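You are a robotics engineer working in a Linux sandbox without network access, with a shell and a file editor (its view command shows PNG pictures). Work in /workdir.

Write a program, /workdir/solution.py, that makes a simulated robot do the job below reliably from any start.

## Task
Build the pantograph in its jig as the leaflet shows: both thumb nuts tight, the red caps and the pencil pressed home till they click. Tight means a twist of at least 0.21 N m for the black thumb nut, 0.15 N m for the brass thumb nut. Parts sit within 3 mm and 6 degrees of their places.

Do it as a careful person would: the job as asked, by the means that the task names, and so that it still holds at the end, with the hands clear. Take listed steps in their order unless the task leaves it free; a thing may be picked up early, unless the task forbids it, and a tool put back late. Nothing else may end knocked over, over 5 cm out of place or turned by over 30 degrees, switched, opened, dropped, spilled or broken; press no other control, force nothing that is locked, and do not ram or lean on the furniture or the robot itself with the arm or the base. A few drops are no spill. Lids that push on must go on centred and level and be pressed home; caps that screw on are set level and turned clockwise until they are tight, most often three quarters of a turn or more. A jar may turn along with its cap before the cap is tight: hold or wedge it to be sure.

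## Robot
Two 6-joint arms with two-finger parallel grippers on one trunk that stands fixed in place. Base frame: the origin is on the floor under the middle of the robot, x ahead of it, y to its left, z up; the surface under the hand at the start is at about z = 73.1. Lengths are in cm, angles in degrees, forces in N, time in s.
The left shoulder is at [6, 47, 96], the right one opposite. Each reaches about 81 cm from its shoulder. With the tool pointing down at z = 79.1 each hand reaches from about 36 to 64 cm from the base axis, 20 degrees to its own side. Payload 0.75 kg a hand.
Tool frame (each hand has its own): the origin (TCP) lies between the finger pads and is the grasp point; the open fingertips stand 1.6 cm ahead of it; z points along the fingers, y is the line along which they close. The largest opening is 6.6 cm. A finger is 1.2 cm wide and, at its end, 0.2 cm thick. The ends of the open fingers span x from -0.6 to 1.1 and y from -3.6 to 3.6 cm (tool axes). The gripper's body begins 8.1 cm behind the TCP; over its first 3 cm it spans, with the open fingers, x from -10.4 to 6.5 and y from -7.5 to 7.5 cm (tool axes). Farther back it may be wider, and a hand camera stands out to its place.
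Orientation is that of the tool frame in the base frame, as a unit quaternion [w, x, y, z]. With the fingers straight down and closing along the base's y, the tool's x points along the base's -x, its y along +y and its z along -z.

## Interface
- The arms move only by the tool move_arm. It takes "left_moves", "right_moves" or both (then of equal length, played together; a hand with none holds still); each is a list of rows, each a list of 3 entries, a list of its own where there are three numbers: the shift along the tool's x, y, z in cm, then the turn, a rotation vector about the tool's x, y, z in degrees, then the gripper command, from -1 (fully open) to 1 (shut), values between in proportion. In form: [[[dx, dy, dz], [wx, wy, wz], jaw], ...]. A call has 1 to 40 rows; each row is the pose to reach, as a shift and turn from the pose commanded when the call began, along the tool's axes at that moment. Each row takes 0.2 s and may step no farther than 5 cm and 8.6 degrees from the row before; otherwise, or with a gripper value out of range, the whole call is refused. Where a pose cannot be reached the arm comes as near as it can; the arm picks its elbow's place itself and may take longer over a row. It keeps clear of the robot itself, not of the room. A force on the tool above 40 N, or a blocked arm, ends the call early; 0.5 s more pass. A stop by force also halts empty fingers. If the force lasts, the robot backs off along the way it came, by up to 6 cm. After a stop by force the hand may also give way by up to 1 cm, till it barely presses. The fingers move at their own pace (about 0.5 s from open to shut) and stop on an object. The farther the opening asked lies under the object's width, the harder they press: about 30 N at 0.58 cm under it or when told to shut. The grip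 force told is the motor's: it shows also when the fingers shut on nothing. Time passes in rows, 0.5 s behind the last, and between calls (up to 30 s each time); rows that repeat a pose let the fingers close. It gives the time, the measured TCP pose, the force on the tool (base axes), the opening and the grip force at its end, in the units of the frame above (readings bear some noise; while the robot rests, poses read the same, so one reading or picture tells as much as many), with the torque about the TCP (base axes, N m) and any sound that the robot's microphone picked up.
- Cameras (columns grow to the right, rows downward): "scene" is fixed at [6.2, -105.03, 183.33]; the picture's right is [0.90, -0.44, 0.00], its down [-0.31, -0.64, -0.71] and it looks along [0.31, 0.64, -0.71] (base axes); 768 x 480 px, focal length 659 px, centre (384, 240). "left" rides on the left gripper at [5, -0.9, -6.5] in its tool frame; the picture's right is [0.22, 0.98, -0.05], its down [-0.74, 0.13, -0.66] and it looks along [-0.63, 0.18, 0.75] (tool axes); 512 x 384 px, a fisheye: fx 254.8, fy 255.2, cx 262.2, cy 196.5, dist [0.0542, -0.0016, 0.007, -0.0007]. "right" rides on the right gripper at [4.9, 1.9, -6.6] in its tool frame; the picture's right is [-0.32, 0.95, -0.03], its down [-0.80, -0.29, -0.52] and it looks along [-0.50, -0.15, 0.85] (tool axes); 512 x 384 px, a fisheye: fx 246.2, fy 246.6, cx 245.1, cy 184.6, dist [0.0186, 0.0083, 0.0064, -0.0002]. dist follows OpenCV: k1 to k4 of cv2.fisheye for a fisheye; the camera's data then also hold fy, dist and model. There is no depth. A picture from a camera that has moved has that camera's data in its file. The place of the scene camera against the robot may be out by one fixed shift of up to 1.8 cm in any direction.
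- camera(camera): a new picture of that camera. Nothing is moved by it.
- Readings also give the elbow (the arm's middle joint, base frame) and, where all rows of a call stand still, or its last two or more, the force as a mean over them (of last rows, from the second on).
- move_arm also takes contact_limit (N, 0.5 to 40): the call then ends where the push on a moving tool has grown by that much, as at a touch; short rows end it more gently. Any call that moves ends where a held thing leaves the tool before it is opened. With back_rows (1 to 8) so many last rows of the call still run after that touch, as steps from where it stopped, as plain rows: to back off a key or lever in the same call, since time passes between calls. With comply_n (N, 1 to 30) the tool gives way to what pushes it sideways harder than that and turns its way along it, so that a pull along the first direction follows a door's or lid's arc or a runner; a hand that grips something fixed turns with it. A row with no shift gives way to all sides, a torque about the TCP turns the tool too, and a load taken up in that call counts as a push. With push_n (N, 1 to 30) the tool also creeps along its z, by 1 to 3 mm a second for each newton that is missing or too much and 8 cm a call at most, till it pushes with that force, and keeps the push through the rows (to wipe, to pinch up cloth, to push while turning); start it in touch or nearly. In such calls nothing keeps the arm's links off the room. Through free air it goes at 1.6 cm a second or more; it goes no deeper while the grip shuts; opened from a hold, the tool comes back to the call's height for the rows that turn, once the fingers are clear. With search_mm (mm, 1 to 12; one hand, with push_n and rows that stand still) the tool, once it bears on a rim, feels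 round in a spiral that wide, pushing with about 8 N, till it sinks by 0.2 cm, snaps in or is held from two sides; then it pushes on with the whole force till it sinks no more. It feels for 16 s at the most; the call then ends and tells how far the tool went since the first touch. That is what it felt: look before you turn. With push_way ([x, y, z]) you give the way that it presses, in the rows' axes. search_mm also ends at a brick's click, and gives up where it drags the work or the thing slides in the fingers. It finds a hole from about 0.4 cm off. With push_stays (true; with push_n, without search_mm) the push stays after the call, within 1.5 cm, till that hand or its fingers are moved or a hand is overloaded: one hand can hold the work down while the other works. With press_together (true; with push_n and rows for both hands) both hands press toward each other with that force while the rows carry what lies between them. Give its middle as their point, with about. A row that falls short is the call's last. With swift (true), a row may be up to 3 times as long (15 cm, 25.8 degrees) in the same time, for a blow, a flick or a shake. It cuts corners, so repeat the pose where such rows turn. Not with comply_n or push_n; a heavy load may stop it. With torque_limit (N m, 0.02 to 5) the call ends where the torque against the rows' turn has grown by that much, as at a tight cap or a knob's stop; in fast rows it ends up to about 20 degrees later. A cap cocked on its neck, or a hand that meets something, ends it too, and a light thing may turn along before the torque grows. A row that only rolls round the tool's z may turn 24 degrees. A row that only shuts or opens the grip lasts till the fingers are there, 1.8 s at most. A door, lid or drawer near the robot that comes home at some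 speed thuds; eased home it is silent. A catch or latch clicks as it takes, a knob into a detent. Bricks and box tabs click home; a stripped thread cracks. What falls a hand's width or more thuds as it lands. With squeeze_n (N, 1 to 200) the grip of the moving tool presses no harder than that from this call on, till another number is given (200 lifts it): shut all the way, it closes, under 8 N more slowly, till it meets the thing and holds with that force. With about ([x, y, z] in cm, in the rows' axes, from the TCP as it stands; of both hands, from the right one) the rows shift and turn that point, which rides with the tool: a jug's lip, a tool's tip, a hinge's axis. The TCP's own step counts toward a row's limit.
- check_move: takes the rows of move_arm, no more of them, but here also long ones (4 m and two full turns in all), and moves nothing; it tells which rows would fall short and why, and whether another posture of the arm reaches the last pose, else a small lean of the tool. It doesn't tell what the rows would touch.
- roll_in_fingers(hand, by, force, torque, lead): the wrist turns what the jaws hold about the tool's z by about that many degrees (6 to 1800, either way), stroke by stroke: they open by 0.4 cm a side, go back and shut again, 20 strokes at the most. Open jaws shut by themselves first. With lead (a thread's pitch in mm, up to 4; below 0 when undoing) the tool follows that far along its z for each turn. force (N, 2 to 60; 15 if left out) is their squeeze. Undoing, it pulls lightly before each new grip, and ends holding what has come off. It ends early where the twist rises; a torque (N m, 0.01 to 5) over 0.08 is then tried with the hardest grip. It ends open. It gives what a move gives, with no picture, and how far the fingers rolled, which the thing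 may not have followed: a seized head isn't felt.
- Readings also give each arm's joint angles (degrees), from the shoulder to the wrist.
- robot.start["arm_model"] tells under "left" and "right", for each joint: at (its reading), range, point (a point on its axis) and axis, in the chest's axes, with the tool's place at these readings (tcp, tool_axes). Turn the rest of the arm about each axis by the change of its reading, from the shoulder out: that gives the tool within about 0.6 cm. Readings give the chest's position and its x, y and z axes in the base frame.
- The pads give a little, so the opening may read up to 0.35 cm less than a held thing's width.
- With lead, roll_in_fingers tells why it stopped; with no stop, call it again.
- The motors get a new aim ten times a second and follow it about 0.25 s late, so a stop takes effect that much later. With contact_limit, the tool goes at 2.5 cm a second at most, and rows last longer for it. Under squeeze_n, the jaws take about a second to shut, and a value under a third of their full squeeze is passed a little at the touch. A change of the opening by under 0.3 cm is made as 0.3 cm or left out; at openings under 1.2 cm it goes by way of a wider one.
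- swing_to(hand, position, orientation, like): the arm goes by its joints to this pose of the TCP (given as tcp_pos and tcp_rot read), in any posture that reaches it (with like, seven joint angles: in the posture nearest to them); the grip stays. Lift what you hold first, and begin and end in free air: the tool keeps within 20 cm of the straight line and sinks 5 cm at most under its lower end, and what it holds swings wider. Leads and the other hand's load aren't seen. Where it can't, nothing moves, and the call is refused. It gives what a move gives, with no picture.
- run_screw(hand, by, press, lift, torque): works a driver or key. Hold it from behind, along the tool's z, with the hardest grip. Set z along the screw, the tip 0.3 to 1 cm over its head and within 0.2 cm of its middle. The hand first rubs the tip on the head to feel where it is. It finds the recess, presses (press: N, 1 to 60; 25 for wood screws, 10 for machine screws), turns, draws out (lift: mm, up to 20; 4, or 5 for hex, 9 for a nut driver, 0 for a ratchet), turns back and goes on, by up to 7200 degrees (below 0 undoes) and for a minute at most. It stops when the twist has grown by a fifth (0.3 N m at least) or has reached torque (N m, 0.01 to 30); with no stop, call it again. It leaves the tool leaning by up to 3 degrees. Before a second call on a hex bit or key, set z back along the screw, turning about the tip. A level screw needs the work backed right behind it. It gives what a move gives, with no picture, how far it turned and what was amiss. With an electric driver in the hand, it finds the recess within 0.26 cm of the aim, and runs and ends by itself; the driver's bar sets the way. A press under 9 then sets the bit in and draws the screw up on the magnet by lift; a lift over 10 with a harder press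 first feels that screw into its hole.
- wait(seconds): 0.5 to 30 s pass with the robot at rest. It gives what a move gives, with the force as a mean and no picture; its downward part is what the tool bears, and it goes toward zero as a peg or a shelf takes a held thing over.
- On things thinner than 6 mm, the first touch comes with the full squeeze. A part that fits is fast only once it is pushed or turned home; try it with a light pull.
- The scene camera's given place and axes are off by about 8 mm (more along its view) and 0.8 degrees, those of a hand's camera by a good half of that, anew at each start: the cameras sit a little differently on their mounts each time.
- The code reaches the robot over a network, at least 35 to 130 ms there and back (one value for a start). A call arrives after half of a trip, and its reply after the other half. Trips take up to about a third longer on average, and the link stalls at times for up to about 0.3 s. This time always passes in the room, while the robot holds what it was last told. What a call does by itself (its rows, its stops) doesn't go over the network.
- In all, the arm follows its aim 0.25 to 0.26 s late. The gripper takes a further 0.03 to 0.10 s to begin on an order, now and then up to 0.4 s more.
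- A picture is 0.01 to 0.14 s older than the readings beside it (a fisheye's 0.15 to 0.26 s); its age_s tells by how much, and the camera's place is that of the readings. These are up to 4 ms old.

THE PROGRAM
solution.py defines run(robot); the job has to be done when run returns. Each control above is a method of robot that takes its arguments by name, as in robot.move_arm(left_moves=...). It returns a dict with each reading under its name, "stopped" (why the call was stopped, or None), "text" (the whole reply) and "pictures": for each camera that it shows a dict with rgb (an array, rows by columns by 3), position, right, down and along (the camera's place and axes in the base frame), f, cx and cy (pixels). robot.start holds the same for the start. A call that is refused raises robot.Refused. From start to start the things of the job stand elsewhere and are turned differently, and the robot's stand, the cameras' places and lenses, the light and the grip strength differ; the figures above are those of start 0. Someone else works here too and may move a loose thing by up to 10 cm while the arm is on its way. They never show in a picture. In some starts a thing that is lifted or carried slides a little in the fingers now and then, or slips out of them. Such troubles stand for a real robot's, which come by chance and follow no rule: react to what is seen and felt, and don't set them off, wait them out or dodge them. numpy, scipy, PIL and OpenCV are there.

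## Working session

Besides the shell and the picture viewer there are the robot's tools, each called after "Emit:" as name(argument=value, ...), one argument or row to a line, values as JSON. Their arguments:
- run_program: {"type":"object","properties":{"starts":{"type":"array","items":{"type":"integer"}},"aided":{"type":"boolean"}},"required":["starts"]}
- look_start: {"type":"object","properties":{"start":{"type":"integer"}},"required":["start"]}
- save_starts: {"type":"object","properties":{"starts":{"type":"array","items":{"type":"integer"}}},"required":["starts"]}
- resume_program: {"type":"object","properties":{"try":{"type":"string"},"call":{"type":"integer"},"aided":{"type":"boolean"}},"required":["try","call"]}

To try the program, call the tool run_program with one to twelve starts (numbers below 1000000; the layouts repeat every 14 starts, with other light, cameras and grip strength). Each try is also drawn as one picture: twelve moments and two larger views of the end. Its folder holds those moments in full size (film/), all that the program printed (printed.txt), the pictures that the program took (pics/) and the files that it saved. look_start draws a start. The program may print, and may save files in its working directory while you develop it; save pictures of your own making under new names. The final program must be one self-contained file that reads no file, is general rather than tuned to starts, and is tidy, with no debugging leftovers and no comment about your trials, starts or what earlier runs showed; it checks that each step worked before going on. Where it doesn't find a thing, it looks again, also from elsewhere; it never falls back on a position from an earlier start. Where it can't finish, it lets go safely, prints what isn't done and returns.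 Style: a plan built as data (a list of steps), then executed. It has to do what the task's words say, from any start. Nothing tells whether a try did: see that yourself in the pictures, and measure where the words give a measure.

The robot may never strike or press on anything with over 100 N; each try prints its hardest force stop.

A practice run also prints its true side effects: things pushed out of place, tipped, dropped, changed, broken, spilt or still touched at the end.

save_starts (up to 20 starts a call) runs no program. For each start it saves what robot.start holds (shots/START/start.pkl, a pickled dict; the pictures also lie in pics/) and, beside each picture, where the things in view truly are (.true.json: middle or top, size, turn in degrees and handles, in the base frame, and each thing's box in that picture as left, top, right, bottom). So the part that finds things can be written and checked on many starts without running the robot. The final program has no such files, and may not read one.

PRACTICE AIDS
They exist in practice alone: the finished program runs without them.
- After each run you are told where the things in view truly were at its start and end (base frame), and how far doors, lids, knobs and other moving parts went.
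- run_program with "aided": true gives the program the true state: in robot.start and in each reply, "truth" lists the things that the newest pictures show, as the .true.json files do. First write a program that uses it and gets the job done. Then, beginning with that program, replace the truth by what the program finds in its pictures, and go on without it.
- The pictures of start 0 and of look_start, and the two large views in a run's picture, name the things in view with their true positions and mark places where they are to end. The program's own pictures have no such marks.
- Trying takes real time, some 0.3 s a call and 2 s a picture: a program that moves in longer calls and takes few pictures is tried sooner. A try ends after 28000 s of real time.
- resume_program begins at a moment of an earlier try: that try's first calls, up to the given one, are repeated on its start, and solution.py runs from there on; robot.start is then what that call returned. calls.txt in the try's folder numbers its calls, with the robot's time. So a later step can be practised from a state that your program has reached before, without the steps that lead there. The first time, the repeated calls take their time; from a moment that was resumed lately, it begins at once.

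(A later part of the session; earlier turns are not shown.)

```bash
cd /workdir && cat src/60_cell.py src/70_planner.py
```

```text
# --------------------------------------------------- moving about, and finding

KIT = {"right": ["red cap"] * 3 + ["pencil stand", "pencil", "brass thumb nut", "tracer stand", "tracer pin",
                                   "black thumb nut", "anchor block"] + ["pivot pin"] * 3,
       "left": ["pencil bar", "anchor bar", "short bar", "short bar"]}
AMPLE = 3.                               # clearances are not told apart beyond this
DETOURS = [(0, 0), (2.5, 0), (5, 0), (2.5, 7), (8, 0), (6, 7), (2.5, 15), (12, 0), (9, 15), (17, 0),
           (5, 25), (13, 25), (24, 10)]      # how far a way rises, and how far it is drawn in


def resting(across, yaw, height=.04, tip=.01):
    """The slack of a thing that lies on a level top."""
    return np.diag([across, across, height, tip, tip, yaw])


class Cell(Rig):
    """All that is known about the things on the table, and how to get round among them."""

    def __init__(self, robot):
        super().__init__(robot)
        self.parts, self.stands, self.walls, self.trays = [], [], [], {}
        self.random = np.random.default_rng(0)

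    def things(self, *skip):
        """What stands on the table at a known place."""
        every = [self.jig, *self.trays.values(), *self.stands, *self.parts]
        return [thing for thing in every if thing.T is not None and thing not in skip]

    def around(self, thing):
        """What might hide a part of the thing."""
        return [other for other in self.things(thing) if other not in self.trays.values()
                and length(other.middle - thing.middle) < other.solid.radius + thing.solid.radius + 5]

    def ground(self, spots):
        """The points of the table, the trays, the jig's plate or the linkage at the given x and y."""
        spots = np.c_[spots[:, :2], np.full(len(spots), self.table + .1)]
        level = np.full(len(spots), self.table)
        slabs = [(slab, 0) for slab in (self.jig, *self.trays.values())]
        slabs += [(bar, BAR * self.scale) for bar in self.parts if bar.built and bar.name.endswith("bar")]
        for slab, top in slabs:
            planes = slab.solid.planes[0]
            under = apply(inv(slab.T), spots) * (1, 1, 0) + (top - .1) * Z
            on = (under @ planes[:, :3].T + planes[:, 3]).max(1) < 0
            level[on] = np.maximum(level[on], slab.T[2, 3] + top)
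        return np.c_[spots[:, :2], level]

    # ---- keeping clear

    def gaps(self, bodies, things, floor=0.):
        """For each pose of the (solid, poses) bodies, their distance from the table and the things."""
        gaps = np.full(len(bodies[0][1]), AMPLE)
        clouds = [apply(thing.T, thing.solid.cloud) for thing in things]
        for solid, poses in bodies:
            corners = apply(poses, solid.corners)
            low, high = corners.min(1) - AMPLE, corners.max(1) + AMPLE
            gaps = np.minimum(gaps, corners[..., 2].min(1) - self.table - floor)
            for thing, cloud in zip(things, clouds):
                near = np.flatnonzero((gaps > 0) & ((low < cloud.max(0)) & (high > cloud.min(0))).all(1))
                for i in np.array_split(near, len(near) // 200 + 1) if len(near) else ():
                    first = thing.solid.distance(apply(inv(thing.T), corners[i])).min(1)
                    close = cloud[((cloud > low[i].min(0)) & (cloud < high[i].max(0))).all(1)]
                    second = solid.distance(apply(inv(poses[i]), close)).min(1, initial=AMPLE)
                    gaps[i] = np.minimum(gaps[i], np.minimum(first, second))
        return gaps

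    def clearance(self, arm, q, things, floor=0.):
        """How far the arm and its load keep from the things at each row of joint angles."""
        bodies = arm.bodies(q, max(arm.width, arm.opening))
        if arm.held:
            bodies.append((arm.held.solid, arm.tool_at(q) @ arm.grip))
        return self.gaps(bodies, things, floor)

    def obstacles(self, arm):
        return self.things(arm.held) + self.walls + self.limbs(self.other(arm))

    def way_to(self, arm, q):
        """Joint angles that go up, across as low and far out as is clear, and down to q; with their clearance."""
        ends, ways = np.array([arm.q, q]), []
        heights = arm.tool_at(ends)[:, 2, 3]
        for rise, back in DETOURS:
            up, down = (arm.shift(end, Z * max(heights.min() + rise - z, least))
                        for end, z, least in zip(ends, heights, (0, 1.5)))
            for leg in up, down:
                out = (arm.tool_at(leg[-1])[:3, 3] - SHOULDER[arm.side]) * (1, 1, 0)
                leg += arm.shift(leg[-1], -unit(out) * np.clip(length(out) - 38, 0, back))[1:]
            path = np.array([*up, *between(up[-1], down[-1]), *down[-2::-1]])
            spots = arm.tool_at(path)[:, :2, 3]
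            aloft = (length(spots - spots[0]) > .6) & (length(spots - spots[-1]) > .6)
            across = np.zeros(len(path), bool)
            across[len(up) - 1:len(path) - len(down) + 1] = aloft.any() or np.abs(q - arm.q).max() > 12
            gap = min(self.clearance(arm, path[aloft | across], self.things(arm.held)).min(initial=AMPLE),
                      self.clearance(arm, path[across], self.walls).min(initial=AMPLE),
                      self.clearance(arm, path[1:], self.limbs(self.other(arm)), -np.inf).min())
            ways.append((gap, path[1:]))
            if gap > 2:
                break
        return max(ways, key=lambda way: way[0])

    def travel(self, arm, q, rest=1, first=False):
        """Goes to q by a clear way; if this arm comes `first`, the other makes room for it."""
        if arm.adrift:
            arm.follow(arm.shift(arm.q, 4 * Z)[1:])
            arm.swing(arm.aim)
        gap, path = self.way_to(arm, q)
        if gap < 2 and first and not self.other(arm).held:
            self.park(self.other(arm))
            gap, path = self.way_to(arm, q)
        if gap < .8:
            raise Failed(f"the {arm.side} arm finds no clear way")
        arm.trim[:] = 0
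        if not arm.follow(path, rest):
            raise Failed(f"the {arm.side} arm was stopped on its way")

    def parked(self, arm):
        return np.abs(arm.q - PARKED)[:3].max() < 6

    def park(self, arm):
        if not self.parked(arm):
            self.travel(arm, PARKED, rest=0)

    # ---- looking

    def viewpoint(self, arm, points, distance, views=(), floor=0., skip=()):
        """A clear posture that shows the points, from elsewhere than the given views and not too flatly."""
        target = points.mean(0)
        q = self.facing(arm, target, *self.random.uniform(
            (distance, -80, -25, -100), (distance + 12, 80, 70, 100), (1500, 4)).T)
        q = q[arm.reaches(q) & (q[:, 4] > 8) & (q[:, 2] > 28) & (np.abs(q[:, 5]) < 120)]
        tools = arm.tool_at(q)
        eyes = (tools @ arm.mount)[:, :3, 3]
        worth = distance / length(eyes - target) - np.abs(q - arm.q).max(1) / 600
        worth -= np.maximum(0, np.ptp(points[:, :2], axis=0).max()**.5 / 8 - unit(eyes - target)[:, 2]) * 2
        if views:
            taken = unit(np.array([view.T[:3, 3] for view in views]) - target)
            worth += length(np.cross(unit(eyes - target)[:, None], taken)).min(1)
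        lowest = np.minimum(apply(tools, PALM.corners)[..., 2].min(1), tools[:, 2, 3] - 2)
        order = [i for i in np.argsort(-worth) if lowest[i] > self.table + floor]
        blockers = [thing for thing in self.things(*skip) + self.limbs(self.other(arm))
                    if length(thing.middle - target) < thing.solid.radius + 12]
        sway = [Thing("limb", limb.solid, raised(limb.T, by)) for limb in self.limbs(self.other(arm)) for by in (-3, 4)]
        best, most = None, -np.inf
        for first in range(0, len(order), 40):
            batch = np.array(order[first:first + 40])
            if worth[batch[0]] < most + .25:
                break
            for i in batch[self.clearance(arm, q[batch], self.obstacles(arm) + sway) > 2.6]:
                fingers = [Thing("limb", *body) for body in arm.bodies(q[i], arm.opening)[:2]]
                hidden = np.any([thing.hides(eyes[i], points) for thing in blockers + fingers], 0).mean()
                if worth[i] - 1.5 * hidden > most and self.way_to(arm, q[i])[0] > 1.5:
                    best, most = q[i], worth[i] - 1.5 * hidden
        if best is None:
            raise Failed(f"the {arm.side} hand finds no place to look from")
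        return best

    def look(self, arm, points, distance, count, views=(), **how):
        """The given views and so many new ones."""
        views = list(views)
        for _ in range(count):
            self.travel(arm, self.viewpoint(arm, points, distance, views, **how), rest=2)
            views.append(self.picture(arm))
        return views

    def confirm(self, views, thing, least=.55):
        """Fits the thing within its slack; if the views don't bear that out, leaves it as it was."""
        before, others, solid = thing.T, self.around(thing), thing.solid
        for last in (False, False, True):
            for view in views:
                view.T = view.reckoned
            fit(views, [thing], others, [grope(views, thing, others)])
            if last or not thing.name.endswith("bar") or thing.match < .25:
                break
            # A bar's long edges fit anywhere along it, so its holes and ends are sought by themselves.
            slid = thing.T @ pose(np.outer(np.r_[0:8:.1, -8:0:.1], X))
            scores = edge_score(views, solid, slid, 0, within=.85 * self.scale) + colour_score(views, solid, slid)
            if scores.max() < scores[0] + .08:
                break
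            thing.T = slid[scores.argmax()]
        if thing.match > least and thing.seen > 12:
            return True
        thing.T = before
        return False

    def find_tray(self, views, side):
        """Outlines the blue tray that the views show, with the rails that run across it."""
        grid = np.stack(np.meshgrid(np.arange(20, 100, .25), np.arange(-80, 80, .25)), -1)
        spots = np.c_[grid.reshape(-1, 2), np.full(grid.size // 2, self.table + BOARD * self.scale)]
        blue, count = 0, 1e-6
        for view in views:
            at, shown = view.index(view.project(spots))
            blue, count = blue + shown * (likeness(view.tint[at], COLOURS["board"]) > .4), count + shown
        blue = (blue / count > .5) & (self.jig.solid.distance(apply(inv(self.jig.T), spots)) > .5)
        blue &= (spots[:, 1] > self.jig.T[1, 3]) == (side == "left")
        mask = cv2.morphologyEx(np.uint8(blue).reshape(grid.shape[:2]), cv2.MORPH_OPEN, np.ones((4, 4)))
        _, labels = cv2.connectedComponents(cv2.dilate(mask, np.ones((15, 15))))
        sizes = np.bincount(labels[mask > 0], minlength=1)
        if sizes.max() < 500:
            return None
        inside = grid[(labels == sizes.argmax()) & (mask > 0)]
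        middle, (long, wide), angle = cv2.minAreaRect(np.float32(inside))
        if long < wide:
            long, wide, angle = wide, long, angle + 90
        T = pose((*middle, spots[0, 2])) @ turn(2, angle)
        pieces = [("board", box(long / 2, wide / 2, (-BOARD * self.scale, 0)))]
        filled, stops = np.histogram((inside - middle) @ T[:2, 0], np.arange(1.5 - long / 2, long / 2 - 1.5, .3))
        if side == "left":
            ends = stops[np.flatnonzero(np.diff(np.r_[0, filled < .3 * np.median(filled), 0]))]
            pieces += [("tube", box(span, wide / 2, (0, (RAIL - BOARD) * self.scale)))
                       for span in ends.reshape(-1, 2)]
        self.trays[side] = Thing("tray", Solid(pieces), T)
        return self.trays[side]

    def candidates(self, views, solid, stances, centre, reach, count):
        """The poses round the centre at which the views show most of the solid's colours and edges."""
        step = .3 if solid.radius < 6 else .6
        offsets = np.stack(np.meshgrid(*[np.arange(-reach, reach, step)] * 2), -1).reshape(-1, 2)
        spots = self.ground(centre[:2] + offsets[length(offsets) < reach])
        tints, found = np.unique(solid.inner_tints, axis=0)[:, None], []
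        for view in views:
            view.dull(self.ground(view.on_level(self.table + .3))[:, 2] == self.table, "table")
        for stance in stances:
            cores, shows = spots + apply(stance, solid.balance)[2] * Z, 0
            for view in views:
                at, shown = view.index(view.project(cores))
                shows = shows + likeness(view.tint[at], tints).max(0) * view.odd[at] * shown
            for part in set(self.things()) & set(self.parts):
                shows *= part.solid.distance(apply(inv(part.T), cores)) > .15
            likely = np.argsort(-shows)[:min(2000, 60 + (shows > .3 * shows.max()).sum())]
            for heading in solid.headings(stance, min(20, 45 / solid.radius)):
                poses = pose(spots[likely]) @ heading
                found.append((colour_score(views, solid, poses), poses))
        enough = .6 * max(scores.max() for scores, _ in found)
        for scores, poses in found:
            tiles = np.where(scores > enough, np.floor(poses[:, :2, 3] / 6) @ (1, 100), np.nan)
            for tile in np.unique(tiles[scores > enough]):
                scores[tiles == tile] += 2.5 * edge_score(views, solid, poses[tiles == tile], 1)
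        scores, poses = map(np.concatenate, zip(*found))
        marks, chosen = apply(poses, np.array([solid.middle, solid.middle + Z])), []
        for _ in range(count):
            k = scores.argmax()
            chosen.append(poses[k])
            scores[length(marks - marks[k]).max(1) < max(.8, solid.radius / 6)] = 0
        return chosen

    def search(self, views, thing, centre, reach, misses, upright=False):
        """Seeks a thing round the centre, the less choosy the more often it was missed; returns whether it is found."""
        solid, thing.T, thing.sought = thing.solid, None, centre
        stances = [pose(POINTED.get(thing.name, 0) * self.scale * Z)] + solid.stances[1:] * (not upright)
        if thing.name.endswith("bar"):
            stances = [pose((RAIL - BOARD) * self.scale * Z)] + stances[:1] * (not upright)
        best, most = None, .6 if thing in self.stands or thing.name in POINTED else .72 - .045 * misses
        for T in self.candidates(views, solid, stances, centre, reach, 3 + 2 * len(stances)):
            for spin in (0, 180) if thing.name == "pencil bar" else (0,):
                trial = Thing(thing.name, solid, T @ turn(2, spin))
                trial.slack = resting(.25, .5 / solid.radius, .08, .04 if thing.name == "pencil" else .01)
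                if thing.name.endswith("bar") and self.confirm(views, trial, .25):
                    trial.slack /= 2
                if self.confirm(views, trial, .35) and not self.clashes(trial):
                    worth = trial.match + .3 * colour_score(views, solid, trial.T)
                    if thing.name == "pencil bar":
                        worth += self.detail(views, trial, lambda p: p[:, 2] > 1)[2].mean() - .55
                    if worth > most:
                        best, most = trial, worth
            if most > 1.05:
                break
        if best:
            thing.T, thing.match = best.T, best.match
            if thing.name == "anchor bar" and self.bore(views, thing, 1) > self.bore(views, thing, -1):
                thing.T = thing.T @ turn(2, 180)
        thing.astray = not best
        return bool(best)

    def clashes(self, thing):
        """Whether the thing would take up the room of a known part."""
        inside = apply(thing.T, thing.solid.inner)
        return any((part.solid.distance(apply(inv(part.T), inside)) < 0).mean() > .25
                   for part in self.parts if part.T is not None)

    def bore(self, views, bar, end):
        """The radius that the views show for the hole at one end of a long bar."""
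        middle = (end * PITCH * self.scale, 0)
        points, offsets, weights = self.detail(views, bar, lambda p: length(p[:, :2] - middle) < .6)
        return np.average(np.append(length(points[:, :2] - middle) - offsets, .4 * self.scale),
                          weights=np.append(weights, .1))

    def detail(self, views, thing, chosen):
        """The chosen edge points of the thing, with how far outside them the views' edges lie, and how surely."""
        found = [(np.zeros((1, 3)), [0], [0])]
        for view in views:
            edges = view.edges(thing.solid, thing.T, spacing=1)
            edges = Edges(*(column[chosen(edges.points)] for column in edges))
            if len(edges.points):
                offset, weight = view.offsets(view.project(edges.points, thing.T), edges, 1.3)
                pixel = length(apply(thing.T, edges.points) - view.T[:3, 3]) / view.focal[0]
                found.append((edges.points, offset * pixel, weight))
        return [np.concatenate(column) for column in zip(*found)]

    def fence(self):
        """Walls off the robot's platform, and the leaflet's room behind the jig up to the trays."""
        apex = apply(self.jig.T, np.append(STATIONS["apex"], -PLATE) * self.scale)
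        wings = []
        for side, sign in (("left", 1), ("right", -1)):
            width = 22
            if side in self.trays:
                tray = apply(self.trays[side].T, self.trays[side].solid.cloud) - apex
                width = (sign * tray[tray[:, 0] > 6, 1]).min(initial=38) - 1
            wings.append(np.array([(x, y, z) for y in (0, sign * width) for z in (0, 29)
                                   for x in (3.4 - abs(y) / 9 + z / 4, 26)]))
        self.walls = [Thing("platform", PLATFORM, np.eye(4)),
                      Thing("leaflet", Solid([("white", wing) for wing in wings]), pose(apex))]

    def survey(self):
        """Finds the two trays and everything on them."""
        solids = make_parts(self.scale)
        self.fence()
        for arm in self.arms:
            sought = [Thing(name, solids[name], None) for name in KIT[arm.side]]
            for thing in sought:
                (self.stands if thing.name.endswith("stand") else self.parts).append(thing)
            for k, (x, y) in enumerate(((54, 38), (42, 46), (62, 32))):
                centre = np.array([x, y * np.sign(SHOULDER[arm.side][1]), self.table])
                self.travel(arm, self.facing(arm, centre, 40, 0, 15, 0), rest=2)
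                views = [self.picture(arm)]
                for corner in (0, 0), (.5, .4), (-.5, .4), (-.5, -.4), (.5, -.4), None:
                    tray = self.find_tray(views, arm.side)
                    if tray:
                        self.fence()
                        centre = tray.T[:3, 3]
                    if tray and corner:
                        spot = apply(tray.T, np.append(tray.solid.high[:2] * corner, 2))
                        views = self.look(arm, spot[None], 24, 1, views, floor=13)
                if arm.side in self.trays and all([self.search(views, thing, centre, 19 + 4 * k, k, k == 0)
                                                   for thing in sought if thing.T is None]):
                    break
            self.park(arm)


# ------------------------------------------------------------ choosing grasps

SLOT = 1.3                               # how much wider than a part the fingers open round it
HOP = 7.                                 # the cost of setting a part down and taking it anew
Hop = namedtuple("Hop", "arm grasp width to")
# A pose to let a part go in, with how far its top then leans away from the arm, and what speaks against it.
Goal = namedtuple("Goal", "T cant cost", defaults=(0, 0))


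def canted(arm, goal):
    return nudge(goal.T, np.r_[0, 0, 0, arm.outward(goal.T)[:, 1] * np.radians(goal.cant)])


def strain(arm, q, tools):
    """What speaks against postures: a stretched arm moves jerkily, a straight wrist unsteadily."""
    lean = 180 - tilt(tools)
    terms = [(55 - q[..., 2]) / 16, (q[..., 1] - 64) / 5, (15 - q[..., 4]) / 15, (abs(q[..., 3]) - 45) / 25,
             lean / 45, abs(q[..., 5]) / 120, (abs(q[..., 5]) - 150) / 10, abs(tools[..., 2, 1]) * 5]
    cost = sum(np.maximum(term, 0)**2 for term in terms)
    return np.where(arm.reaches(q) & (lean < 75) & (q[..., 4] > -12), cost, np.inf)


def spun(arm, solid, T):
    """The poses that the solid's symmetry makes the same as T; a round one's start square to the arm."""
    if solid.symmetry == ROUND:
        way = (T[:3, 3] - SHOULDER[arm.side]) * (1, 1, 0) if abs(T[2, 2]) > .85 else Z
        T = T @ turn(2, bearing(T[:3, :3].T @ way))
    return T @ solid.spins


class Planner(Cell):
    """Finds the grasps, and the halts on the table between them, that take a part to its place."""

    def hindrance(self, arm, q, tools, widths, things):
        """The cost of postures in which the fingers stand open round a part."""
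        cost = strain(arm, q, tools)
        for width in np.unique(widths):
            some = (cost < 25) & (widths == width)
            if some.any():
                bodies = arm.bodies(q[some], width + SLOT)
                fingers = self.gaps(bodies[:2] + arm.bodies(q[some], width)[:2], things)
                palm = self.gaps(bodies[2:3], things + self.walls)
                cost[some] += np.where((fingers > .1) & (palm > .3), .25 / np.maximum(fingers, .1)
                                       + 1.2 / np.maximum(palm, .3), np.inf)
        return np.where(cost < 25, cost, np.inf)

    def grasp_costs(self, arm, part, T, things):
        """For each grasp of the part at T, the cost and the tool pose of its best spin."""
        solid = part.solid
        tools = spun(arm, solid, T) @ solid.grasps[:, None]
        cost = self.hindrance(arm, arm.joints_for(tools), tools, solid.widths[:, None], things)
        return cost.min(1) + solid.costs / 2, tools[np.arange(len(cost)), cost.argmin(1)]

    def halts(self, part):
        """Places on the free table before the jig, which both arms reach, to set the part down in."""
        solid = part.solid
        spots = self.ground(np.array([(x, y) for y in (0, -5, 5, -10, 10) for x in (33, 30, 36)]))
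        stances = solid.stances[part.name in POINTED:1 if tilt(part.T) < 20 else None]
        things, goals = self.things(part) + self.walls, []
        for stance in stances:
            for heading in solid.headings(stance, 30):
                gaps = self.gaps([(solid, pose(spots) @ heading)], things, floor=-np.inf)
                if gaps.max() > 1.5:
                    goals.append(Goal(pose(spots[gaps.argmax()]) @ heading))
        return goals

    def next_hop(self, part, goals):
        """The first hop of the best route to one of the goals."""
        things, halts = self.things(part), self.halts(part)
        here, tools = zip(*(self.grasp_costs(arm, part, part.T, things) for arm in self.arms))
        costs = np.array([[self.grasp_costs(arm, part, canted(arm, goal), near)[0] for arm in self.arms]
                          for some, near in ((goals, things), (halts, [self.jig])) for goal in some])
        to_go = np.array([goal.cost for goal in goals] + [np.inf] * len(halts))
        for _ in range(3):
            onward = (costs + to_go[:, None, None]).min(0)
            to_go[len(goals):] = HOP + (costs[len(goals):] + onward).min((1, 2))
        total = np.array(here) + costs + to_go[:, None, None]
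        total += self.random.uniform(0, 1.5 * part.setbacks, total.shape[1:])
        if not np.isfinite(total.min()):
            raise Failed(f"no grasp takes the {part.name} to its place")
        to, side, k = np.unravel_index(total.argmin(), total.shape)
        return Hop(self.arms[side], inv(part.T) @ tools[side][k], part.solid.widths[k],
                   halts[to - len(goals)] if to >= len(goals) else None)

    def placing(self, arm, goals):
        """Of the goals, in all the turns that are as good, the one best reached with the part as it is held."""
        poses = np.array([spun(arm, arm.held.solid, canted(arm, goal)) for goal in goals])
        if arm.held.solid.symmetry == ROUND:
            poses = poses @ turn(2, 90 - bearing(arm.grip[1, :3]))
        for short in (0, .2, .4, .8, 1.5):
            tools = pose(-short * arm.outward(goals[0].T)[:, 0]) @ poses @ inv(arm.grip)
            q = arm.joints_for(tools)
            cost = np.minimum(self.hindrance(arm, q, tools, np.array(arm.width), self.things(arm.held)),
                              strain(arm, q, tools) + 25) + np.array([[goal.cost] for goal in goals])
            if np.isfinite(cost.min()):
                k, spin = np.unravel_index(cost.argmin(), cost.shape)
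                return goals[k]._replace(T=goals[k].T @ inv(canted(arm, goals[k])) @ poses[k, spin])
        raise Failed(f"the {arm.held.name} cannot reach its place as it is held")
```

```bash
cd /workdir && cat src/80_handling.py src/82_fitting.py src/85_fasten.py
```

```text
# ---------------------------------------------------------------- handling


class Handler(Planner):
    """Takes parts up, carries them and lets them go."""

    def hover(self, arm, T, grip, height):
        """Brings `grip` that high over T, with the shoulder already as it should be at T."""
        tool = T @ inv(grip)
        inward = unit(SHOULDER[arm.side] - tool[:3, 3])
        starts = arm.joints_for(pose(np.outer([0, .5, 1, 2, 4], inward)) @ tool)
        starts = starts[np.isfinite(starts).all(1)]
        if not len(starts):
            raise Failed(f"the {arm.side} arm is too short")
        q = starts[0]
        if abs(q[4]) < 10:
            q = q + q[3] * np.array([0, 0, 0, -1, 0, 1])
        q[1] = min(q[1], HIGHEST[1] + arm.offsets[1])
        q = arm.near(q, raised(T, height), grip=grip, hinge=turn(2, q[0])[:3, 1])
        self.travel(arm, q, rest=2, first=True)

    def refind(self, part):
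        """Looks for a part that is not where it was thought to be, ever more widely."""
        last = part.middle
        for misses, (reach, distance) in enumerate(((12, 22), (20, 28), (32, 34))):
            arm = min(self.arms, key=lambda arm: length(last - SHOULDER[arm.side]))
            self.park(self.other(arm))
            views = self.look(arm, self.ground(last[None]), distance, 4, floor=12, skip=[part])
            if self.search(views, part, last, reach, misses):
                return
        raise Failed(f"the {part.name} is nowhere to be seen")

    def grasp(self, part, hop):
        arm = hop.arm
        arm.opening = min(hop.width + SLOT, OPEN)
        self.hover(arm, part.T @ hop.grasp, np.eye(4), 2.5)
        part.slack = resting(.1, .12 / part.solid.radius, .03, .004)
        if not self.confirm([self.picture(arm)], part, .45):
            part.astray = True
            raise Failed(f"the {part.name} is not where it was")
        tip = pose(FINGERTIP)
        target = part.T @ hop.grasp @ tip
        arm.creep(raised(target, .4), tip, pace=.6)
        arm.settle(target, tip, .09, .1, tries=4)
        arm.fingers(0)
        if not hop.width - .7 < arm.width < hop.width + .25 or arm.width < .1:
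            arm.fingers(min(hop.width + SLOT, OPEN))
            part.astray = True
            raise Failed(f"the fingers missed the {part.name}")
        arm.held, arm.grip = part, inv(arm.tool) @ part.T
        arm.grip[1, 3] = 0
        part.T = arm.tool @ arm.grip
        print("   picked", arm.side, "w %.2f/%.2f" % (arm.width, hop.width), "m %.2f" % part.match, "lean %d" % (180 - tilt(hop.grasp)), apply(inv(arm.grip), FINGERTIP), apply(hop.grasp, FINGERTIP))  #D

    def take_hold(self, part, arms, later=()):
        """Grasps the part with whichever of the arms does that best, minding the poses it is to have later."""
        things = self.things(part)
        costs, tools = map(np.array, zip(*(self.grasp_costs(arm, part, part.T, things) for arm in arms)))
        for T in later:
            costs += [self.grasp_costs(arm, part, T, things)[0] for arm in arms]
        if not np.isfinite(costs.min()):
            raise Failed(f"no hand gets at the {part.name}")
        side, k = np.unravel_index(costs.argmin(), costs.shape)
        self.grasp(part, Hop(arms[side], inv(part.T) @ tools[side, k], part.solid.widths[k], None))
        return arms[side]

    def in_hand(self, arm, views):
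        """Finds how the held part sits in the fingers: about as it did, or else slid a good way."""
        part, tool, fits = arm.held, arm.tool, []
        lever = part.T[:3, 3] - apply(tool, FINGERTIP - .4 * Z)
        swing = min(1, 4 / part.solid.radius)
        for loose in (1, 4):
            shifts = [np.r_[shift, 0, 0, 0] for shift in (tool[:3, :3] * (.1 * loose, .05, .1 * loose)).T]
            spins = (tool[:3, :3] * (.03, .05 * loose, .03) * swing).T
            part.slack = np.array(shifts + [np.r_[np.cross(spin, lever), spin] for spin in spins]).T
            part.T = tool @ arm.grip
            if self.confirm(views, part, .5):
                fits.append((part.match - .015 * loose, part.T))
        if fits:
            part.match, part.T = max(fits, key=lambda found: found[0])
            arm.grip = inv(tool) @ part.T
        return bool(fits)

    def let_go(self, arm):
        arm.held = None
        arm.fingers(min(arm.width + SLOT, OPEN))

    def set_down(self, arm, goals):
        part, T = arm.held, self.placing(arm, goals).T
        self.hover(arm, T, arm.grip, 1.2)
        self.in_hand(arm, [self.picture(arm)])
        arm.settle(raised(T, .1), arm.grip, .3, .1, tries=3)
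        self.let_go(arm)
        part.T = pose(np.append(part.T[:2, 3], T[2, 3]), T[:3, :3])
        arm.withdraw()
        self.park(arm)

    def fetch(self, part, goals):
        """Returns the arm that holds the part in a grasp with which it reaches a goal."""
        return self.lift(part, self.last_hop(part, goals))

    def last_hop(self, part, goals):
        """Takes the part through the halts that it needs; returns the hop from there to a goal."""
        for _ in range(4):
            if part.astray:
                self.refind(part)
            hop = self.next_hop(part, goals)
            if hop.to is None:
                return hop
            self.set_down(self.lift(part, hop), [hop.to])
        raise Failed(f"the {part.name} does not come to lie as it should")

    def lift(self, part, hop):
        self.grasp(part, hop)
        hop.arm.creep(raised(part.T, 4.6 if part.name == "pencil" else 1.5), hop.arm.grip)
        return hop.arm

    def recover(self):
        """Puts down what the hands still hold."""
        for arm in self.arms:
            if arm.held:
                self.set_down(arm, self.halts(arm.held))

    def spare(self, name, T):
        """The part of that name, not yet built in, that is handiest for the place T."""
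        return min((part for part in self.parts if part.name == name and not part.built),
                   key=lambda part: length(part.middle - T[:3, 3]) + 100 * part.astray)




# ----------------------------------------------------------- putting in place

TIGHT = {"brass thumb nut": .15, "black thumb nut": .21}     # N m


class Fitter(Handler):
    """Puts parts into their sockets and onto their pins, and sees whether they sit."""

    def witness(self, arm, part, anew=True):
        """A view of the part from the hand that works on it, and one from the other hand."""
        other, views = self.other(arm), [self.picture(arm)]
        if not anew:
            return views + [self.picture(other)]
        points = apply(part.T, part.solid.inner)
        return self.look(other, points, 11 + part.solid.radius, 1, views, skip=[part])

    def st(self, arm, mouth, word):  #D
        d, axes = difference(arm.held.T, mouth), arm.outward(mouth)  #D
        print("   " + word, d[:3] @ axes, np.degrees(d[3:] @ axes).round(1), (arm.force @ axes).round())  #D
  #D
    def goals(self, step, place):
        """The ways to bring a part to its place.  Leaning towards the arm, it reaches a far place best."""
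        ways = {"anchor block": [(.3, 4.5, 0)], "tracer pin": [(0, 5, 0)], "pencil": [(2.1, 0, 0)],
                "pivot pin": [(0, 9, 0), (.1, -10, 1), (.4, -12.5, 3)],
                "red cap": [(.3, 0, 0)] + [(.55, -cant, 2 + cant / 3) for cant in (2.5, 5, 7.5, 10, 12.5, 15)]}
        return [Goal(raised(place, high * self.scale), cant, cost)
                for high, cant, cost in ways.get(step.part, [(step.proud + .15, 0, 0)])]

    def sweep(self, arm, mouth, cant):
        """Dips the held part's low edge into its socket and slides it to the wall; returns whether it sank."""
        axes, block = arm.outward(mouth), arm.held.name == "anchor block"
        aside = self.random.normal(0, .03)
        outs = (-.45, -.7, -.05) if block else (-.1, -.4, 0) if cant > 0 else (.15, .15, -.35)
        ups = (1. if arm.held.name in POINTED else .5, -.3, -.6)
        above, landed, swept = (pose(axes @ (out, aside, up)) @ mouth for out, up in zip(outs, ups))
        arm.settle(above, arm.grip, .1, .2)
        self.st(arm, mouth, "settled")  #D
        arm.creep(landed, arm.grip, pace=.2)
        self.st(arm, mouth, "landed")  #D
        arm.creep(swept, arm.grip, pace=.04)
        self.st(arm, mouth, "swept")  #D
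        arm.creep(raised(mouth, -.7), arm.grip, pace=.1)
        self.st(arm, mouth, "sunk")  #D
        return (arm.held.T - mouth)[2, 3] < (-.35 if block else -.2)

    def tug(self, arm):
        """Whether the held part resists a light pull to the side."""
        start = arm.held.T
        axes = arm.outward(start)
        arm.creep(pose(axes @ (0, 1, -.03)) @ start, arm.grip)
        moved = (arm.held.T - start)[:3, 3] @ axes[:, 1]
        print("   tug", (arm.held.T - start)[:3, 3] @ axes)  #D
        if moved < .3:
            arm.creep(start, arm.grip)
        return moved < .3

    def lower(self, arm, T):
        """Takes the held part down to T bit by bit, so as not to force it; returns whether it got there."""
        stalls = 0
        while stalls < 3:
            gap = (arm.held.T - T)[:3, 3]
            if length(gap[:2]) > .45 or gap[2] < .22:
                return length(gap[:2]) < .45
            arm.creep(raised(T, max(gap[2] - .7, -.1)), arm.grip, pace=.15)
            self.st(arm, T, "lower")  #D
            stalls += (arm.held.T - T)[2, 3] > gap[2] - .15
        return False

    def peck(self, arm, mouth):
        """Sets the held part on what it goes onto, a few times if need be; returns whether it went on.

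        Pressed down, a part slides away from the arm, so it is landed short.  A nut that has caught
        its thread has hardly sunk, but would take the linkage along if it were lifted again.
        """
        part = arm.held
        ends = np.outer([-1, 1], X) * max(0, part.solid.high[0] - 1.7)
        for spread in (0, .03, .05, .07):
            spot = pose(arm.outward(mouth) @ self.random.normal((-.1, 0, 0), (spread, spread, 0))) @ mouth
            arm.settle(raised(spot, .7 if part.name in TIGHT else .3), arm.grip, .08, .2, points=ends)
            self.st(arm, mouth, "settled")  #D
            for depth in (.15, .55):
                arm.creep(raised(spot, -depth), arm.grip, pace=.1)
                self.st(arm, mouth, "pecked")  #D
            sunk = (mouth - part.T)[2, 3]
            if (sunk > .04 or self.tug(arm)) if part.name in TIGHT else sunk > .23:
                return True
        return False

    def put(self, step, part, place):
        self.insert(self.fetch(part, self.goals(step, place)), step, place)

    def insert(self, arm, step, place):
        """Lowers the held part till it goes in, lets it go and looks at it."""
        part, seat = arm.held, place[2, 3]
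        clear = 1.7 if part.name in POINTED or part.solid.radius > 10 else 1.1
        for look in range(6):
            goal = self.placing(arm, self.goals(step, place))
            mouth = raised(canted(arm, goal), seat + step.entry * self.scale - goal.T[2, 3])
            self.hover(arm, canted(arm, goal), arm.grip, (mouth - goal.T)[2, 3] + clear)
            before = arm.grip
            seen = self.in_hand(arm, self.witness(arm, part, anew=look % 2 == 0))
            print("   grip", difference(arm.grip, before) * [1, 1, 1, 57, 57, 57], "m %.2f" % part.match, arm.q.round(1), goal.cant, "" if seen else "in_hand failed")  #D
            if not seen and look < 2 or length(difference(arm.grip, before)[3:]) > .07:
                continue
            if step.height == 0:
                done = self.sweep(arm, mouth, goal.cant)
            else:
                done = self.peck(arm, mouth) and (part.name in TIGHT or self.lower(arm, canted(arm, goal)))
            if done:
                self.let_go(arm)
                arm.withdraw()
                return self.inspect(part, raised(goal.T, seat + step.proud * self.scale - goal.T[2, 3]))
        raise Failed(f"the {part.name} does not go in")

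    def inspect(self, part, T, anew=False):
        """Looks for the part at about T: with the hands that are near, or else from new places."""
        part.T = raised(T, .1)
        part.slack = resting(.08, .1 / part.solid.radius, .3, .1 / max(part.solid.radius, 2))
        views = [self.picture(arm) for arm in self.arms if not anew and not self.parked(arm)]
        part.astray = len(views) < 2 or not self.confirm(views, part, .45)
        if part.astray:
            arm = min(self.arms, key=lambda arm: length(part.middle - SHOULDER[arm.side]))
            views = self.look(arm, apply(part.T, part.solid.inner), 11 + part.solid.radius,
                              1 if views else 3, views, skip=[part])
            part.astray = not self.confirm(views, part, .45)
        print("   seated", not part.astray, "%.2f" % part.match, part.seen, difference(part.T, T) * [1, 1, 1, 57, 57, 57])  #D

    def sits(self, part, T):
        """Whether the part was last seen at T, or lower."""
        if part.astray:
            return False
        marks = np.array([-X, X, Z]) * (part.solid.high if part.solid.symmetry < ROUND else 2 * Z)
        gaps = apply(part.T, marks) - apply(T @ part.solid.spins, marks)
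        return bool(((length(gaps[..., :2]) < .4) & (gaps[..., 2] < .2)).all(1).any())
# --------------------------------------------------------------- making fast

THREAD = .1                              # how far a nut sinks in a turn


class Fastener(Fitter):
    """Presses parts home and tightens nuts."""

    def touch(self, cap, arms):
        """Brings the shut fingertips of one of the arms down on a cap, as its `grip`; returns arm and pose."""
        top, leans, choices = pose(apply(cap.T, cap.solid.high * Z)), np.arange(0, 68, 1.5), []
        tips = FINGERTIP + np.outer(leans > 0, .4 * X)
        for arm, short in itertools.product(arms, (0, .2, .4, .6)):
            spot = pose(-short * arm.outward(top)[:, 0]) @ top
            tools = spot @ leaning(bearing(top[:3, 3] - SHOULDER[arm.side]), leans, 0) @ pose(-tips)
            q = arm.joints_for(tools)
            costs = self.hindrance(arm, q, tools, np.array(0.), self.things(cap)) + 40 * short**2
            costs += np.fmax(q[:, 1] - arm.offsets[1] - 66, 0)**2
            choices.append((costs.min(), arm, tools[costs.argmin()], spot))
        cost, arm, tool, spot = min(choices, key=lambda choice: choice[0])
        if not np.isfinite(cost):
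            raise Failed(f"no fingertip gets at the {cap.name}")
        arm.opening, arm.grip = 0, inv(tool) @ spot
        self.hover(arm, spot, arm.grip, 1.5)
        arm.settle(raised(spot, .3), arm.grip, .1, .2, tries=4)
        arm.creep(raised(spot, -.1), arm.grip, pace=.1)
        print("   touch", arm.side, arm.q.round(1), (arm.tool @ arm.grip - top)[:3, 3] @ arm.outward(top))  #D
        return arm, spot

    def push(self, arm, T):
        """Bears down ever harder, rocking a little so that nothing binds, till there is a click."""
        q, out = arm.q, 0
        for force in (5, 10, 14, 18, 22, 26, 29, 32):
            going = arm.bear([q] * 6, force, out + 5 * np.array([0, -1, -1, 1, 1, 0]))
            drift = (arm.tool @ arm.grip - T)[:3, 3] @ arm.outward(T)
            print("   F%d" % force, "%.1f" % out, drift, (arm.force @ arm.outward(T)).round())  #D
            if not going or self.clicked() or arm.force[2] > 31 or length(drift) > .9:
                break
            out = np.clip(out - 15 * drift[0], -10, 10)
        arm.ease()

    def clicked(self):
        return any("snap" in arm.heard for arm in self.arms)

    def press_cap(self, cap, T):
        arm, top = self.touch(cap, self.arms)
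        self.push(arm, top)
        arm.withdraw()
        return self.clicked()

    def press_pencil(self, pencil, T):
        """The pencil's bar would tip over its rest, so the left hand holds the linkage down meanwhile."""
        left, right = self.arms
        cap = max((part for part in self.parts if part.name == "red cap"), key=lambda part: part.T[1, 3])
        self.take_hold(pencil, [right])
        q = self.touch(cap, [left])[0].q
        for force in (5, 10, 14):
            left.bear([q] * 2, force)
        self.push(right, pencil.T)
        left.ease()
        left.withdraw()
        right.settle(pose((T - pencil.T)[:3, 3] * (1, 1, 0)) @ pencil.T, right.grip, .08, .3, tries=3)
        self.let_go(right)
        right.withdraw()
        return self.clicked()

    def wrench(self, T):
        """The arm, and the nut's frame on its tool, that best suit turning a nut at T."""
        choices = []
        for arm, lean in itertools.product(self.arms, np.r_[0, 7.5:40:2.5]):
            axes = leaning(bearing(T[:3, 3] - SHOULDER[arm.side]), lean, 0)
            tool = pose(T[:3, 3] + .65 * Z) @ axes @ pose(-FINGERTIP)
            cost = strain(arm, arm.joints_for(tool), tool) + lean / 8 + 1.2 * (lean > 0)
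            choices.append((cost, arm, inv(tool) @ T))
        return min(choices, key=lambda choice: choice[0])[1:]

    def tighten(self, arm, T, width):
        """Turns on by little steps while the fingers hold the nut well; yields the torques that it bears."""
        last = 0
        for q in arm.arc(arm.tool @ arm.grip, arm.grip, -3)[:25]:
            if not arm.bear([q] * 2, 10) or arm.width < width - .35 or (T - arm.tool @ arm.grip)[2, 3] > .5:
                return
            print("   twist %.2f w %.2f" % (arm.twist, arm.width))  #D
            yield (last + arm.twist) / 2
            last = arm.twist

    def screw(self, nut, T):
        """Runs a nut that sits on its stud down, stroke by stroke; returns whether it is tight with a margin."""
        arm, grip = self.wrench(T)
        width, height, margin, tight = nut.solid.widths[0], nut.T[2, 3] - T[2, 3], 1.5, False
        self.park(self.other(arm))
        arm.opening, arm.grip = width + SLOT, grip
        while height > -.4 and not tight:
            place = raised(T, max(height, 0))
            if (arm.adrift or length((arm.tool @ grip - place)[:3, 3]) > 1
                    or abs(arm.q[1] - arm.joints_for(place @ inv(grip))[1]) > 2):
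                self.hover(arm, place, grip, 2)
                arm.creep(raised(place, .5), grip)
            arm.follow(arm.arc(raised(place, .5), grip, 7.5))
            place = pose(place[:3, 3]) @ turn(2, bearing((arm.tool @ grip)[:3, 0]))
            arm.settle(place, grip, .12, .15, hinge=arm.hinge(arm.q, grip))
            arm.fingers(0)
            if abs(arm.width - width) > .4:
                nut.astray = True
                self.let_go(arm)
                raise Failed(f"the fingers missed the {nut.name}")
            stroke = arm.arc(raised(place, (arm.tool @ grip - place)[2, 3]), grip, -6)
            height -= THREAD * max(len(stroke), 8) / 60
            arm.trim[:] = 0
            if not arm.bear(stroke, 13, torque_limit=.1):
                twists = [0]
                for twist in self.tighten(arm, T, width):
                    twists.append(twist - .03)
                    tight = twists[-1] > margin * TIGHT[nut.name]
                    if tight or len(twists) > 5 and max(twists) < .06:
                        break
                if max(twists) > TIGHT[nut.name]:
                    margin = max(margin - .2, 1.1)
            print("   stroke", len(stroke), difference(arm.tool @ grip, T)[:3], arm.q[[1, 2, 5]].round(1), "%.1f" % tilt(arm.tool @ grip), arm.force.round(), "%.2f" % arm.twist)  #D
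            arm.ease()
            self.let_go(arm)
        arm.withdraw()
        return tight
```

```bash
cd /workdir && cat dev/harness.py dev/from.sh dev/mk.sh dev/x9.py tmp/tell.py dev/ed.py dev/logs.py; ls runs | tail -8; grep -n -A25 "pencil bar \['apex'" runs/049_start2/trace.txt | head -60
```

```text
# ---- development harness (not part of the final program)
import pickle, time, sys, traceback, os
np.set_printoptions(precision=2,suppress=True,linewidth=200)
class Tap:
    """Logs every call and reply."""
    def __init__(s,robot): s._r=robot; s.Refused=robot.Refused; s.start=robot.start; s.log=[('start',{},dict(robot.start))]; s.truth={}
    def __getstate__(s): return {}
    def __setstate__(s,d): pass
    def __getattr__(s,name):
        if name.startswith('_'): raise AttributeError(name)
        def call(**k):
            try: r=getattr(s._r,name)(**k)
            except s.Refused as e: s.log.append((name,k,str(e))); print('   REFUSED',name,e); raise
            s.log.append((name,k,dict(r)))
            if r.get('truth') is not None: s.truth=r['truth']
            if name!='camera':
                extra=[l for l in r['text'].split('\n') if not l.startswith(('left_','right_','clock','chest','stops so far','stopped in')) and 'joints allow' not in l]
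                if extra or r['stopped']: print('   [%d] %s:'%(len(s.log)-1,name),r['stopped'],extra)
            return r
        return call
job=run
def run(robot):
    import types; sys.modules.setdefault(__name__,types.ModuleType(__name__)).__dict__.update(globals())
    tap=Tap(robot); t=time.process_time()
    try: main(tap)
    except Exception as e: builtins.print('CRASH',repr(e),[(f.name,f.lineno) for f in traceback.extract_tb(e.__traceback__)][2:])
    finally:
        print('cpu',round(time.process_time()-t),'calls',len(tap.log)-1)
        if getattr(robot,'replay',False) is not True: pickle.dump(tap.log,open('log.pkl','wb')); pickle.dump(SNAPS,open('snaps.pkl','wb'))
def checkpoint(c,name=None):
    n=len(c.robot.log)-1+getattr(c,'call0',0)
    pickle.dump((n,c),open(name or 'cell_%04d.pkl'%n,'wb')); return n
class Unp(pickle.Unpickler):
    def find_class(s,m,n): return globals()[n] if n in globals() and not m.startswith(('numpy','scipy','builtins')) else super().find_class(m,n)
def restore(robot,path):
    n,c=Unp(open('/workdir/runs/'+path,'rb')).load(); c.call0=n; c.robot=robot
    for a in c.arms: a.robot=robot
    for p in c.parts: p.__dict__.setdefault('fast',False)
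    return c
SNAPS=[]
def snap(c,views,thing,tag=''):
    """Keeps small crops of the views with their camera data."""
    n=len(c.robot.log)-1+getattr(c,'call0',0)
    SNAPS.append(dict(n=n,tag=tag,name=thing.name,T=thing.T,match=thing.match,scale=c.scale,jig=c.jig.T,views=[(np.uint8(np.clip(v.image+.5,0,255)),v.free,v.T,v.focal,v.centre,v.bend,v.white) for v in views]))
_confirm=Cell.confirm
def confirm(c,views,thing,*a,**k):
    ok=_confirm(c,views,thing,*a,**k)
    if thing in c.parts: snap(c,views,thing,sys._getframe(1).f_code.co_name+('' if ok else ' NO'))
    return ok
Cell.confirm=confirm
_balance=View.balance
def balance(v,white): v.white=white; _balance(v,white)
View.balance=balance
import builtins
_out=open('trace.txt','w',buffering=1)
def print(*a,**k):
    s=' '.join(map(str,a)); builtins.print('  '*s.startswith(' ')+' '.join(s.split()).replace('[ ','[').replace(' ]',']'),file=_out)
    if 'TROUBLE' in s or s.startswith(('Stopped','The pant','Clearing')): builtins.print(s)

def tell(c,name,G):
    """True offset and tilt of a part near G, in aided runs."""
    if not globals().get('TELL') or not c.robot.start.get('truth') and not c.robot.truth: return ''
    for cam in ('scene','left','right'):
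        c.robot.camera(camera=cam)
        for t in c.robot.truth:
            if t['name']==name and length(np.array(t['centre'])-G[:3,3])<10:
                return 'TRUE %s %d'%(np.array(t['centre'])-G[:3,3],t['tilt'])
#!/bin/bash
# [X=script] from.sh COUNT 027_start13:417 ...
cd /workdir; n=$1; shift; (echo "COUNT=$n"; echo "FROM=["; for a in "$@"; do printf "'%s/cell_%04d.pkl'," ${a%:*} ${a#*:}; done; echo "]") > tmp/from.py; dev/mk.sh dev/x15.py $X tmp/from.py
#!/bin/bash
cd /workdir; cat src/*.py > dev/core.py; cat dev/core.py dev/harness.py "$@" > solution.py; python3 -m py_compile solution.py; date
main=job
TELL=1
"""Tiny editing helpers."""
import re
def sub(f,a,b,n=1):
    p='/workdir/'+f; s=open(p).read(); assert a in s,(f,a[:60]); assert n!=1 or s.count(a)==1,('many',f,a[:60]); open(p,'w').write(s.replace(a,b))
def put(f,text):
    """Replace the def/class of the same name and indentation."""
    text=text.strip('\n'); m=re.match(r'( *)(def|class) (\w+)',text); p='/workdir/'+f; s=open(p).read()
    a=re.search(r'^%s%s %s\b'%m.groups(),s,re.M); assert a,(f,m.group(3))
    b=re.search(r'\n+(?= {0,%d}[^ \n])|\n*\Z'%len(m.group(1)),s[a.start():])
    open(p,'w').write(s[:a.start()]+text+s[a.start()+b.start():])
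from show import *
import glob,json,time,sys
class Tap:
    def __setstate__(s,d): pass
class Unp(pickle.Unpickler):
    def find_class(s,m,n): return globals()[n] if n in globals() and not m.startswith(('numpy','scipy','builtins')) else super().find_class(m,n)
class Stub:
    def camera(s,**k): return s.r
def load(run,name='cell.pkl'):
    d=glob.glob('/workdir/runs/'+run)[-1]
    n,c=Unp(open(d+'/'+name,'rb')).load(); return n,c,pickle.load(open(d+'/log.pkl','rb'))
def view_at(c,L,i):
    j=max(j for j in range(i) if L[j][0]!='camera' and isinstance(L[j][2],dict) and 'left_tcp_pos' in L[j][2])
    for a in c.arms: a.note(L[j][2])
    c.robot=Stub(); c.robot.r=L[i][2]
    return c.picture(c.arms[L[i][1]['camera']=='right'])
def views(c,L,n,side): return [view_at(c,L,i) for i in range(n+1,len(L)) if L[i][0]=='camera' and L[i][1]['camera']==side]
def ortho(v,T,xs,ys,res=20):
    g=np.stack(np.meshgrid(np.arange(*xs,1/res),np.arange(*ys,1/res)[::-1],[0.]),-1)[:,:,0]
    return np.uint8(np.clip(cv2.remap(v.image,np.float32(v.project(g.reshape(-1,3),T)).reshape(*g.shape[:2],2),None,cv2.INTER_CUBIC),0,255))[...,::-1].copy()
045_start2
046_start2
047_start2
048_start2
049_start16
049_start19
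049_start2
049_start5
85:367 pencil bar ['apex', 'pencil']
86-  picked left w 1.78/1.86 m 0.90 lean 9 [0.03 0. 0.35] [-0.02 0. 0.4]
87-  picked right w 1.44/1.55 m 0.77 lean 20 [0.12 0.04 0.86] [0.06 0.02 0.91]
88-  perched [0.01 0.03 0.09]
89-  picked right w 1.78/1.86 m 0.84 lean 20 [0.03 -0. 0.38] [0.04 -0. 0.4]
90-  rides False 0.11 [-0.01 0.02 -0.23]
91-  grip [0.03 0.02 0.01 -0.02 -0.08 -0.13] m 0.79 [36.1 61.5 40.4 2.1 62. -6.8] 0
92-  settled [-0.13 0.01 0.23] [-0. 1.8 0.2] [15. -1. -0.]
93-  pecked [-0.32 -0.03 -0.65] [-0.1 1.8 -0.2] [11. -1. -2.]
94-  pecked [-0.04 -0.03 -0.56] [0. 1. -0.4] [-1. 0. -1.]
95-  lower [-0.18 -0.02 -0.08] [0. 0.6 -0.4] [4. 1. -0.]
96-  seated True 0.80 311 [-0.06 -0.11 0.03 -0.17 -0.01 -0.31]
97-  seated False 0.37 69 [0. 0. 0.1 0. 0. 0.]
98-430 red cap ['apex']
99-  TROUBLE ['apex'] no grasp takes the red cap to its place
100-  TROUBLE ['apex'] no grasp takes the red cap to its place
101-  TROUBLE ['apex'] no grasp takes the red cap to its place
102-  TROUBLE ['apex'] no grasp takes the red cap to its place
103-  TROUBLE ['apex'] no grasp takes the red cap to its place
104-  TROUBLE ['apex'] no grasp takes the red cap to its place
105-Stopped: no grasp takes the red cap to its place
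106-Not done: red cap at apex, red cap at left, red cap at right, brass thumb nut at tracer, black thumb nut at anchor, pencil at pencil
107-cpu 48 calls 432
```

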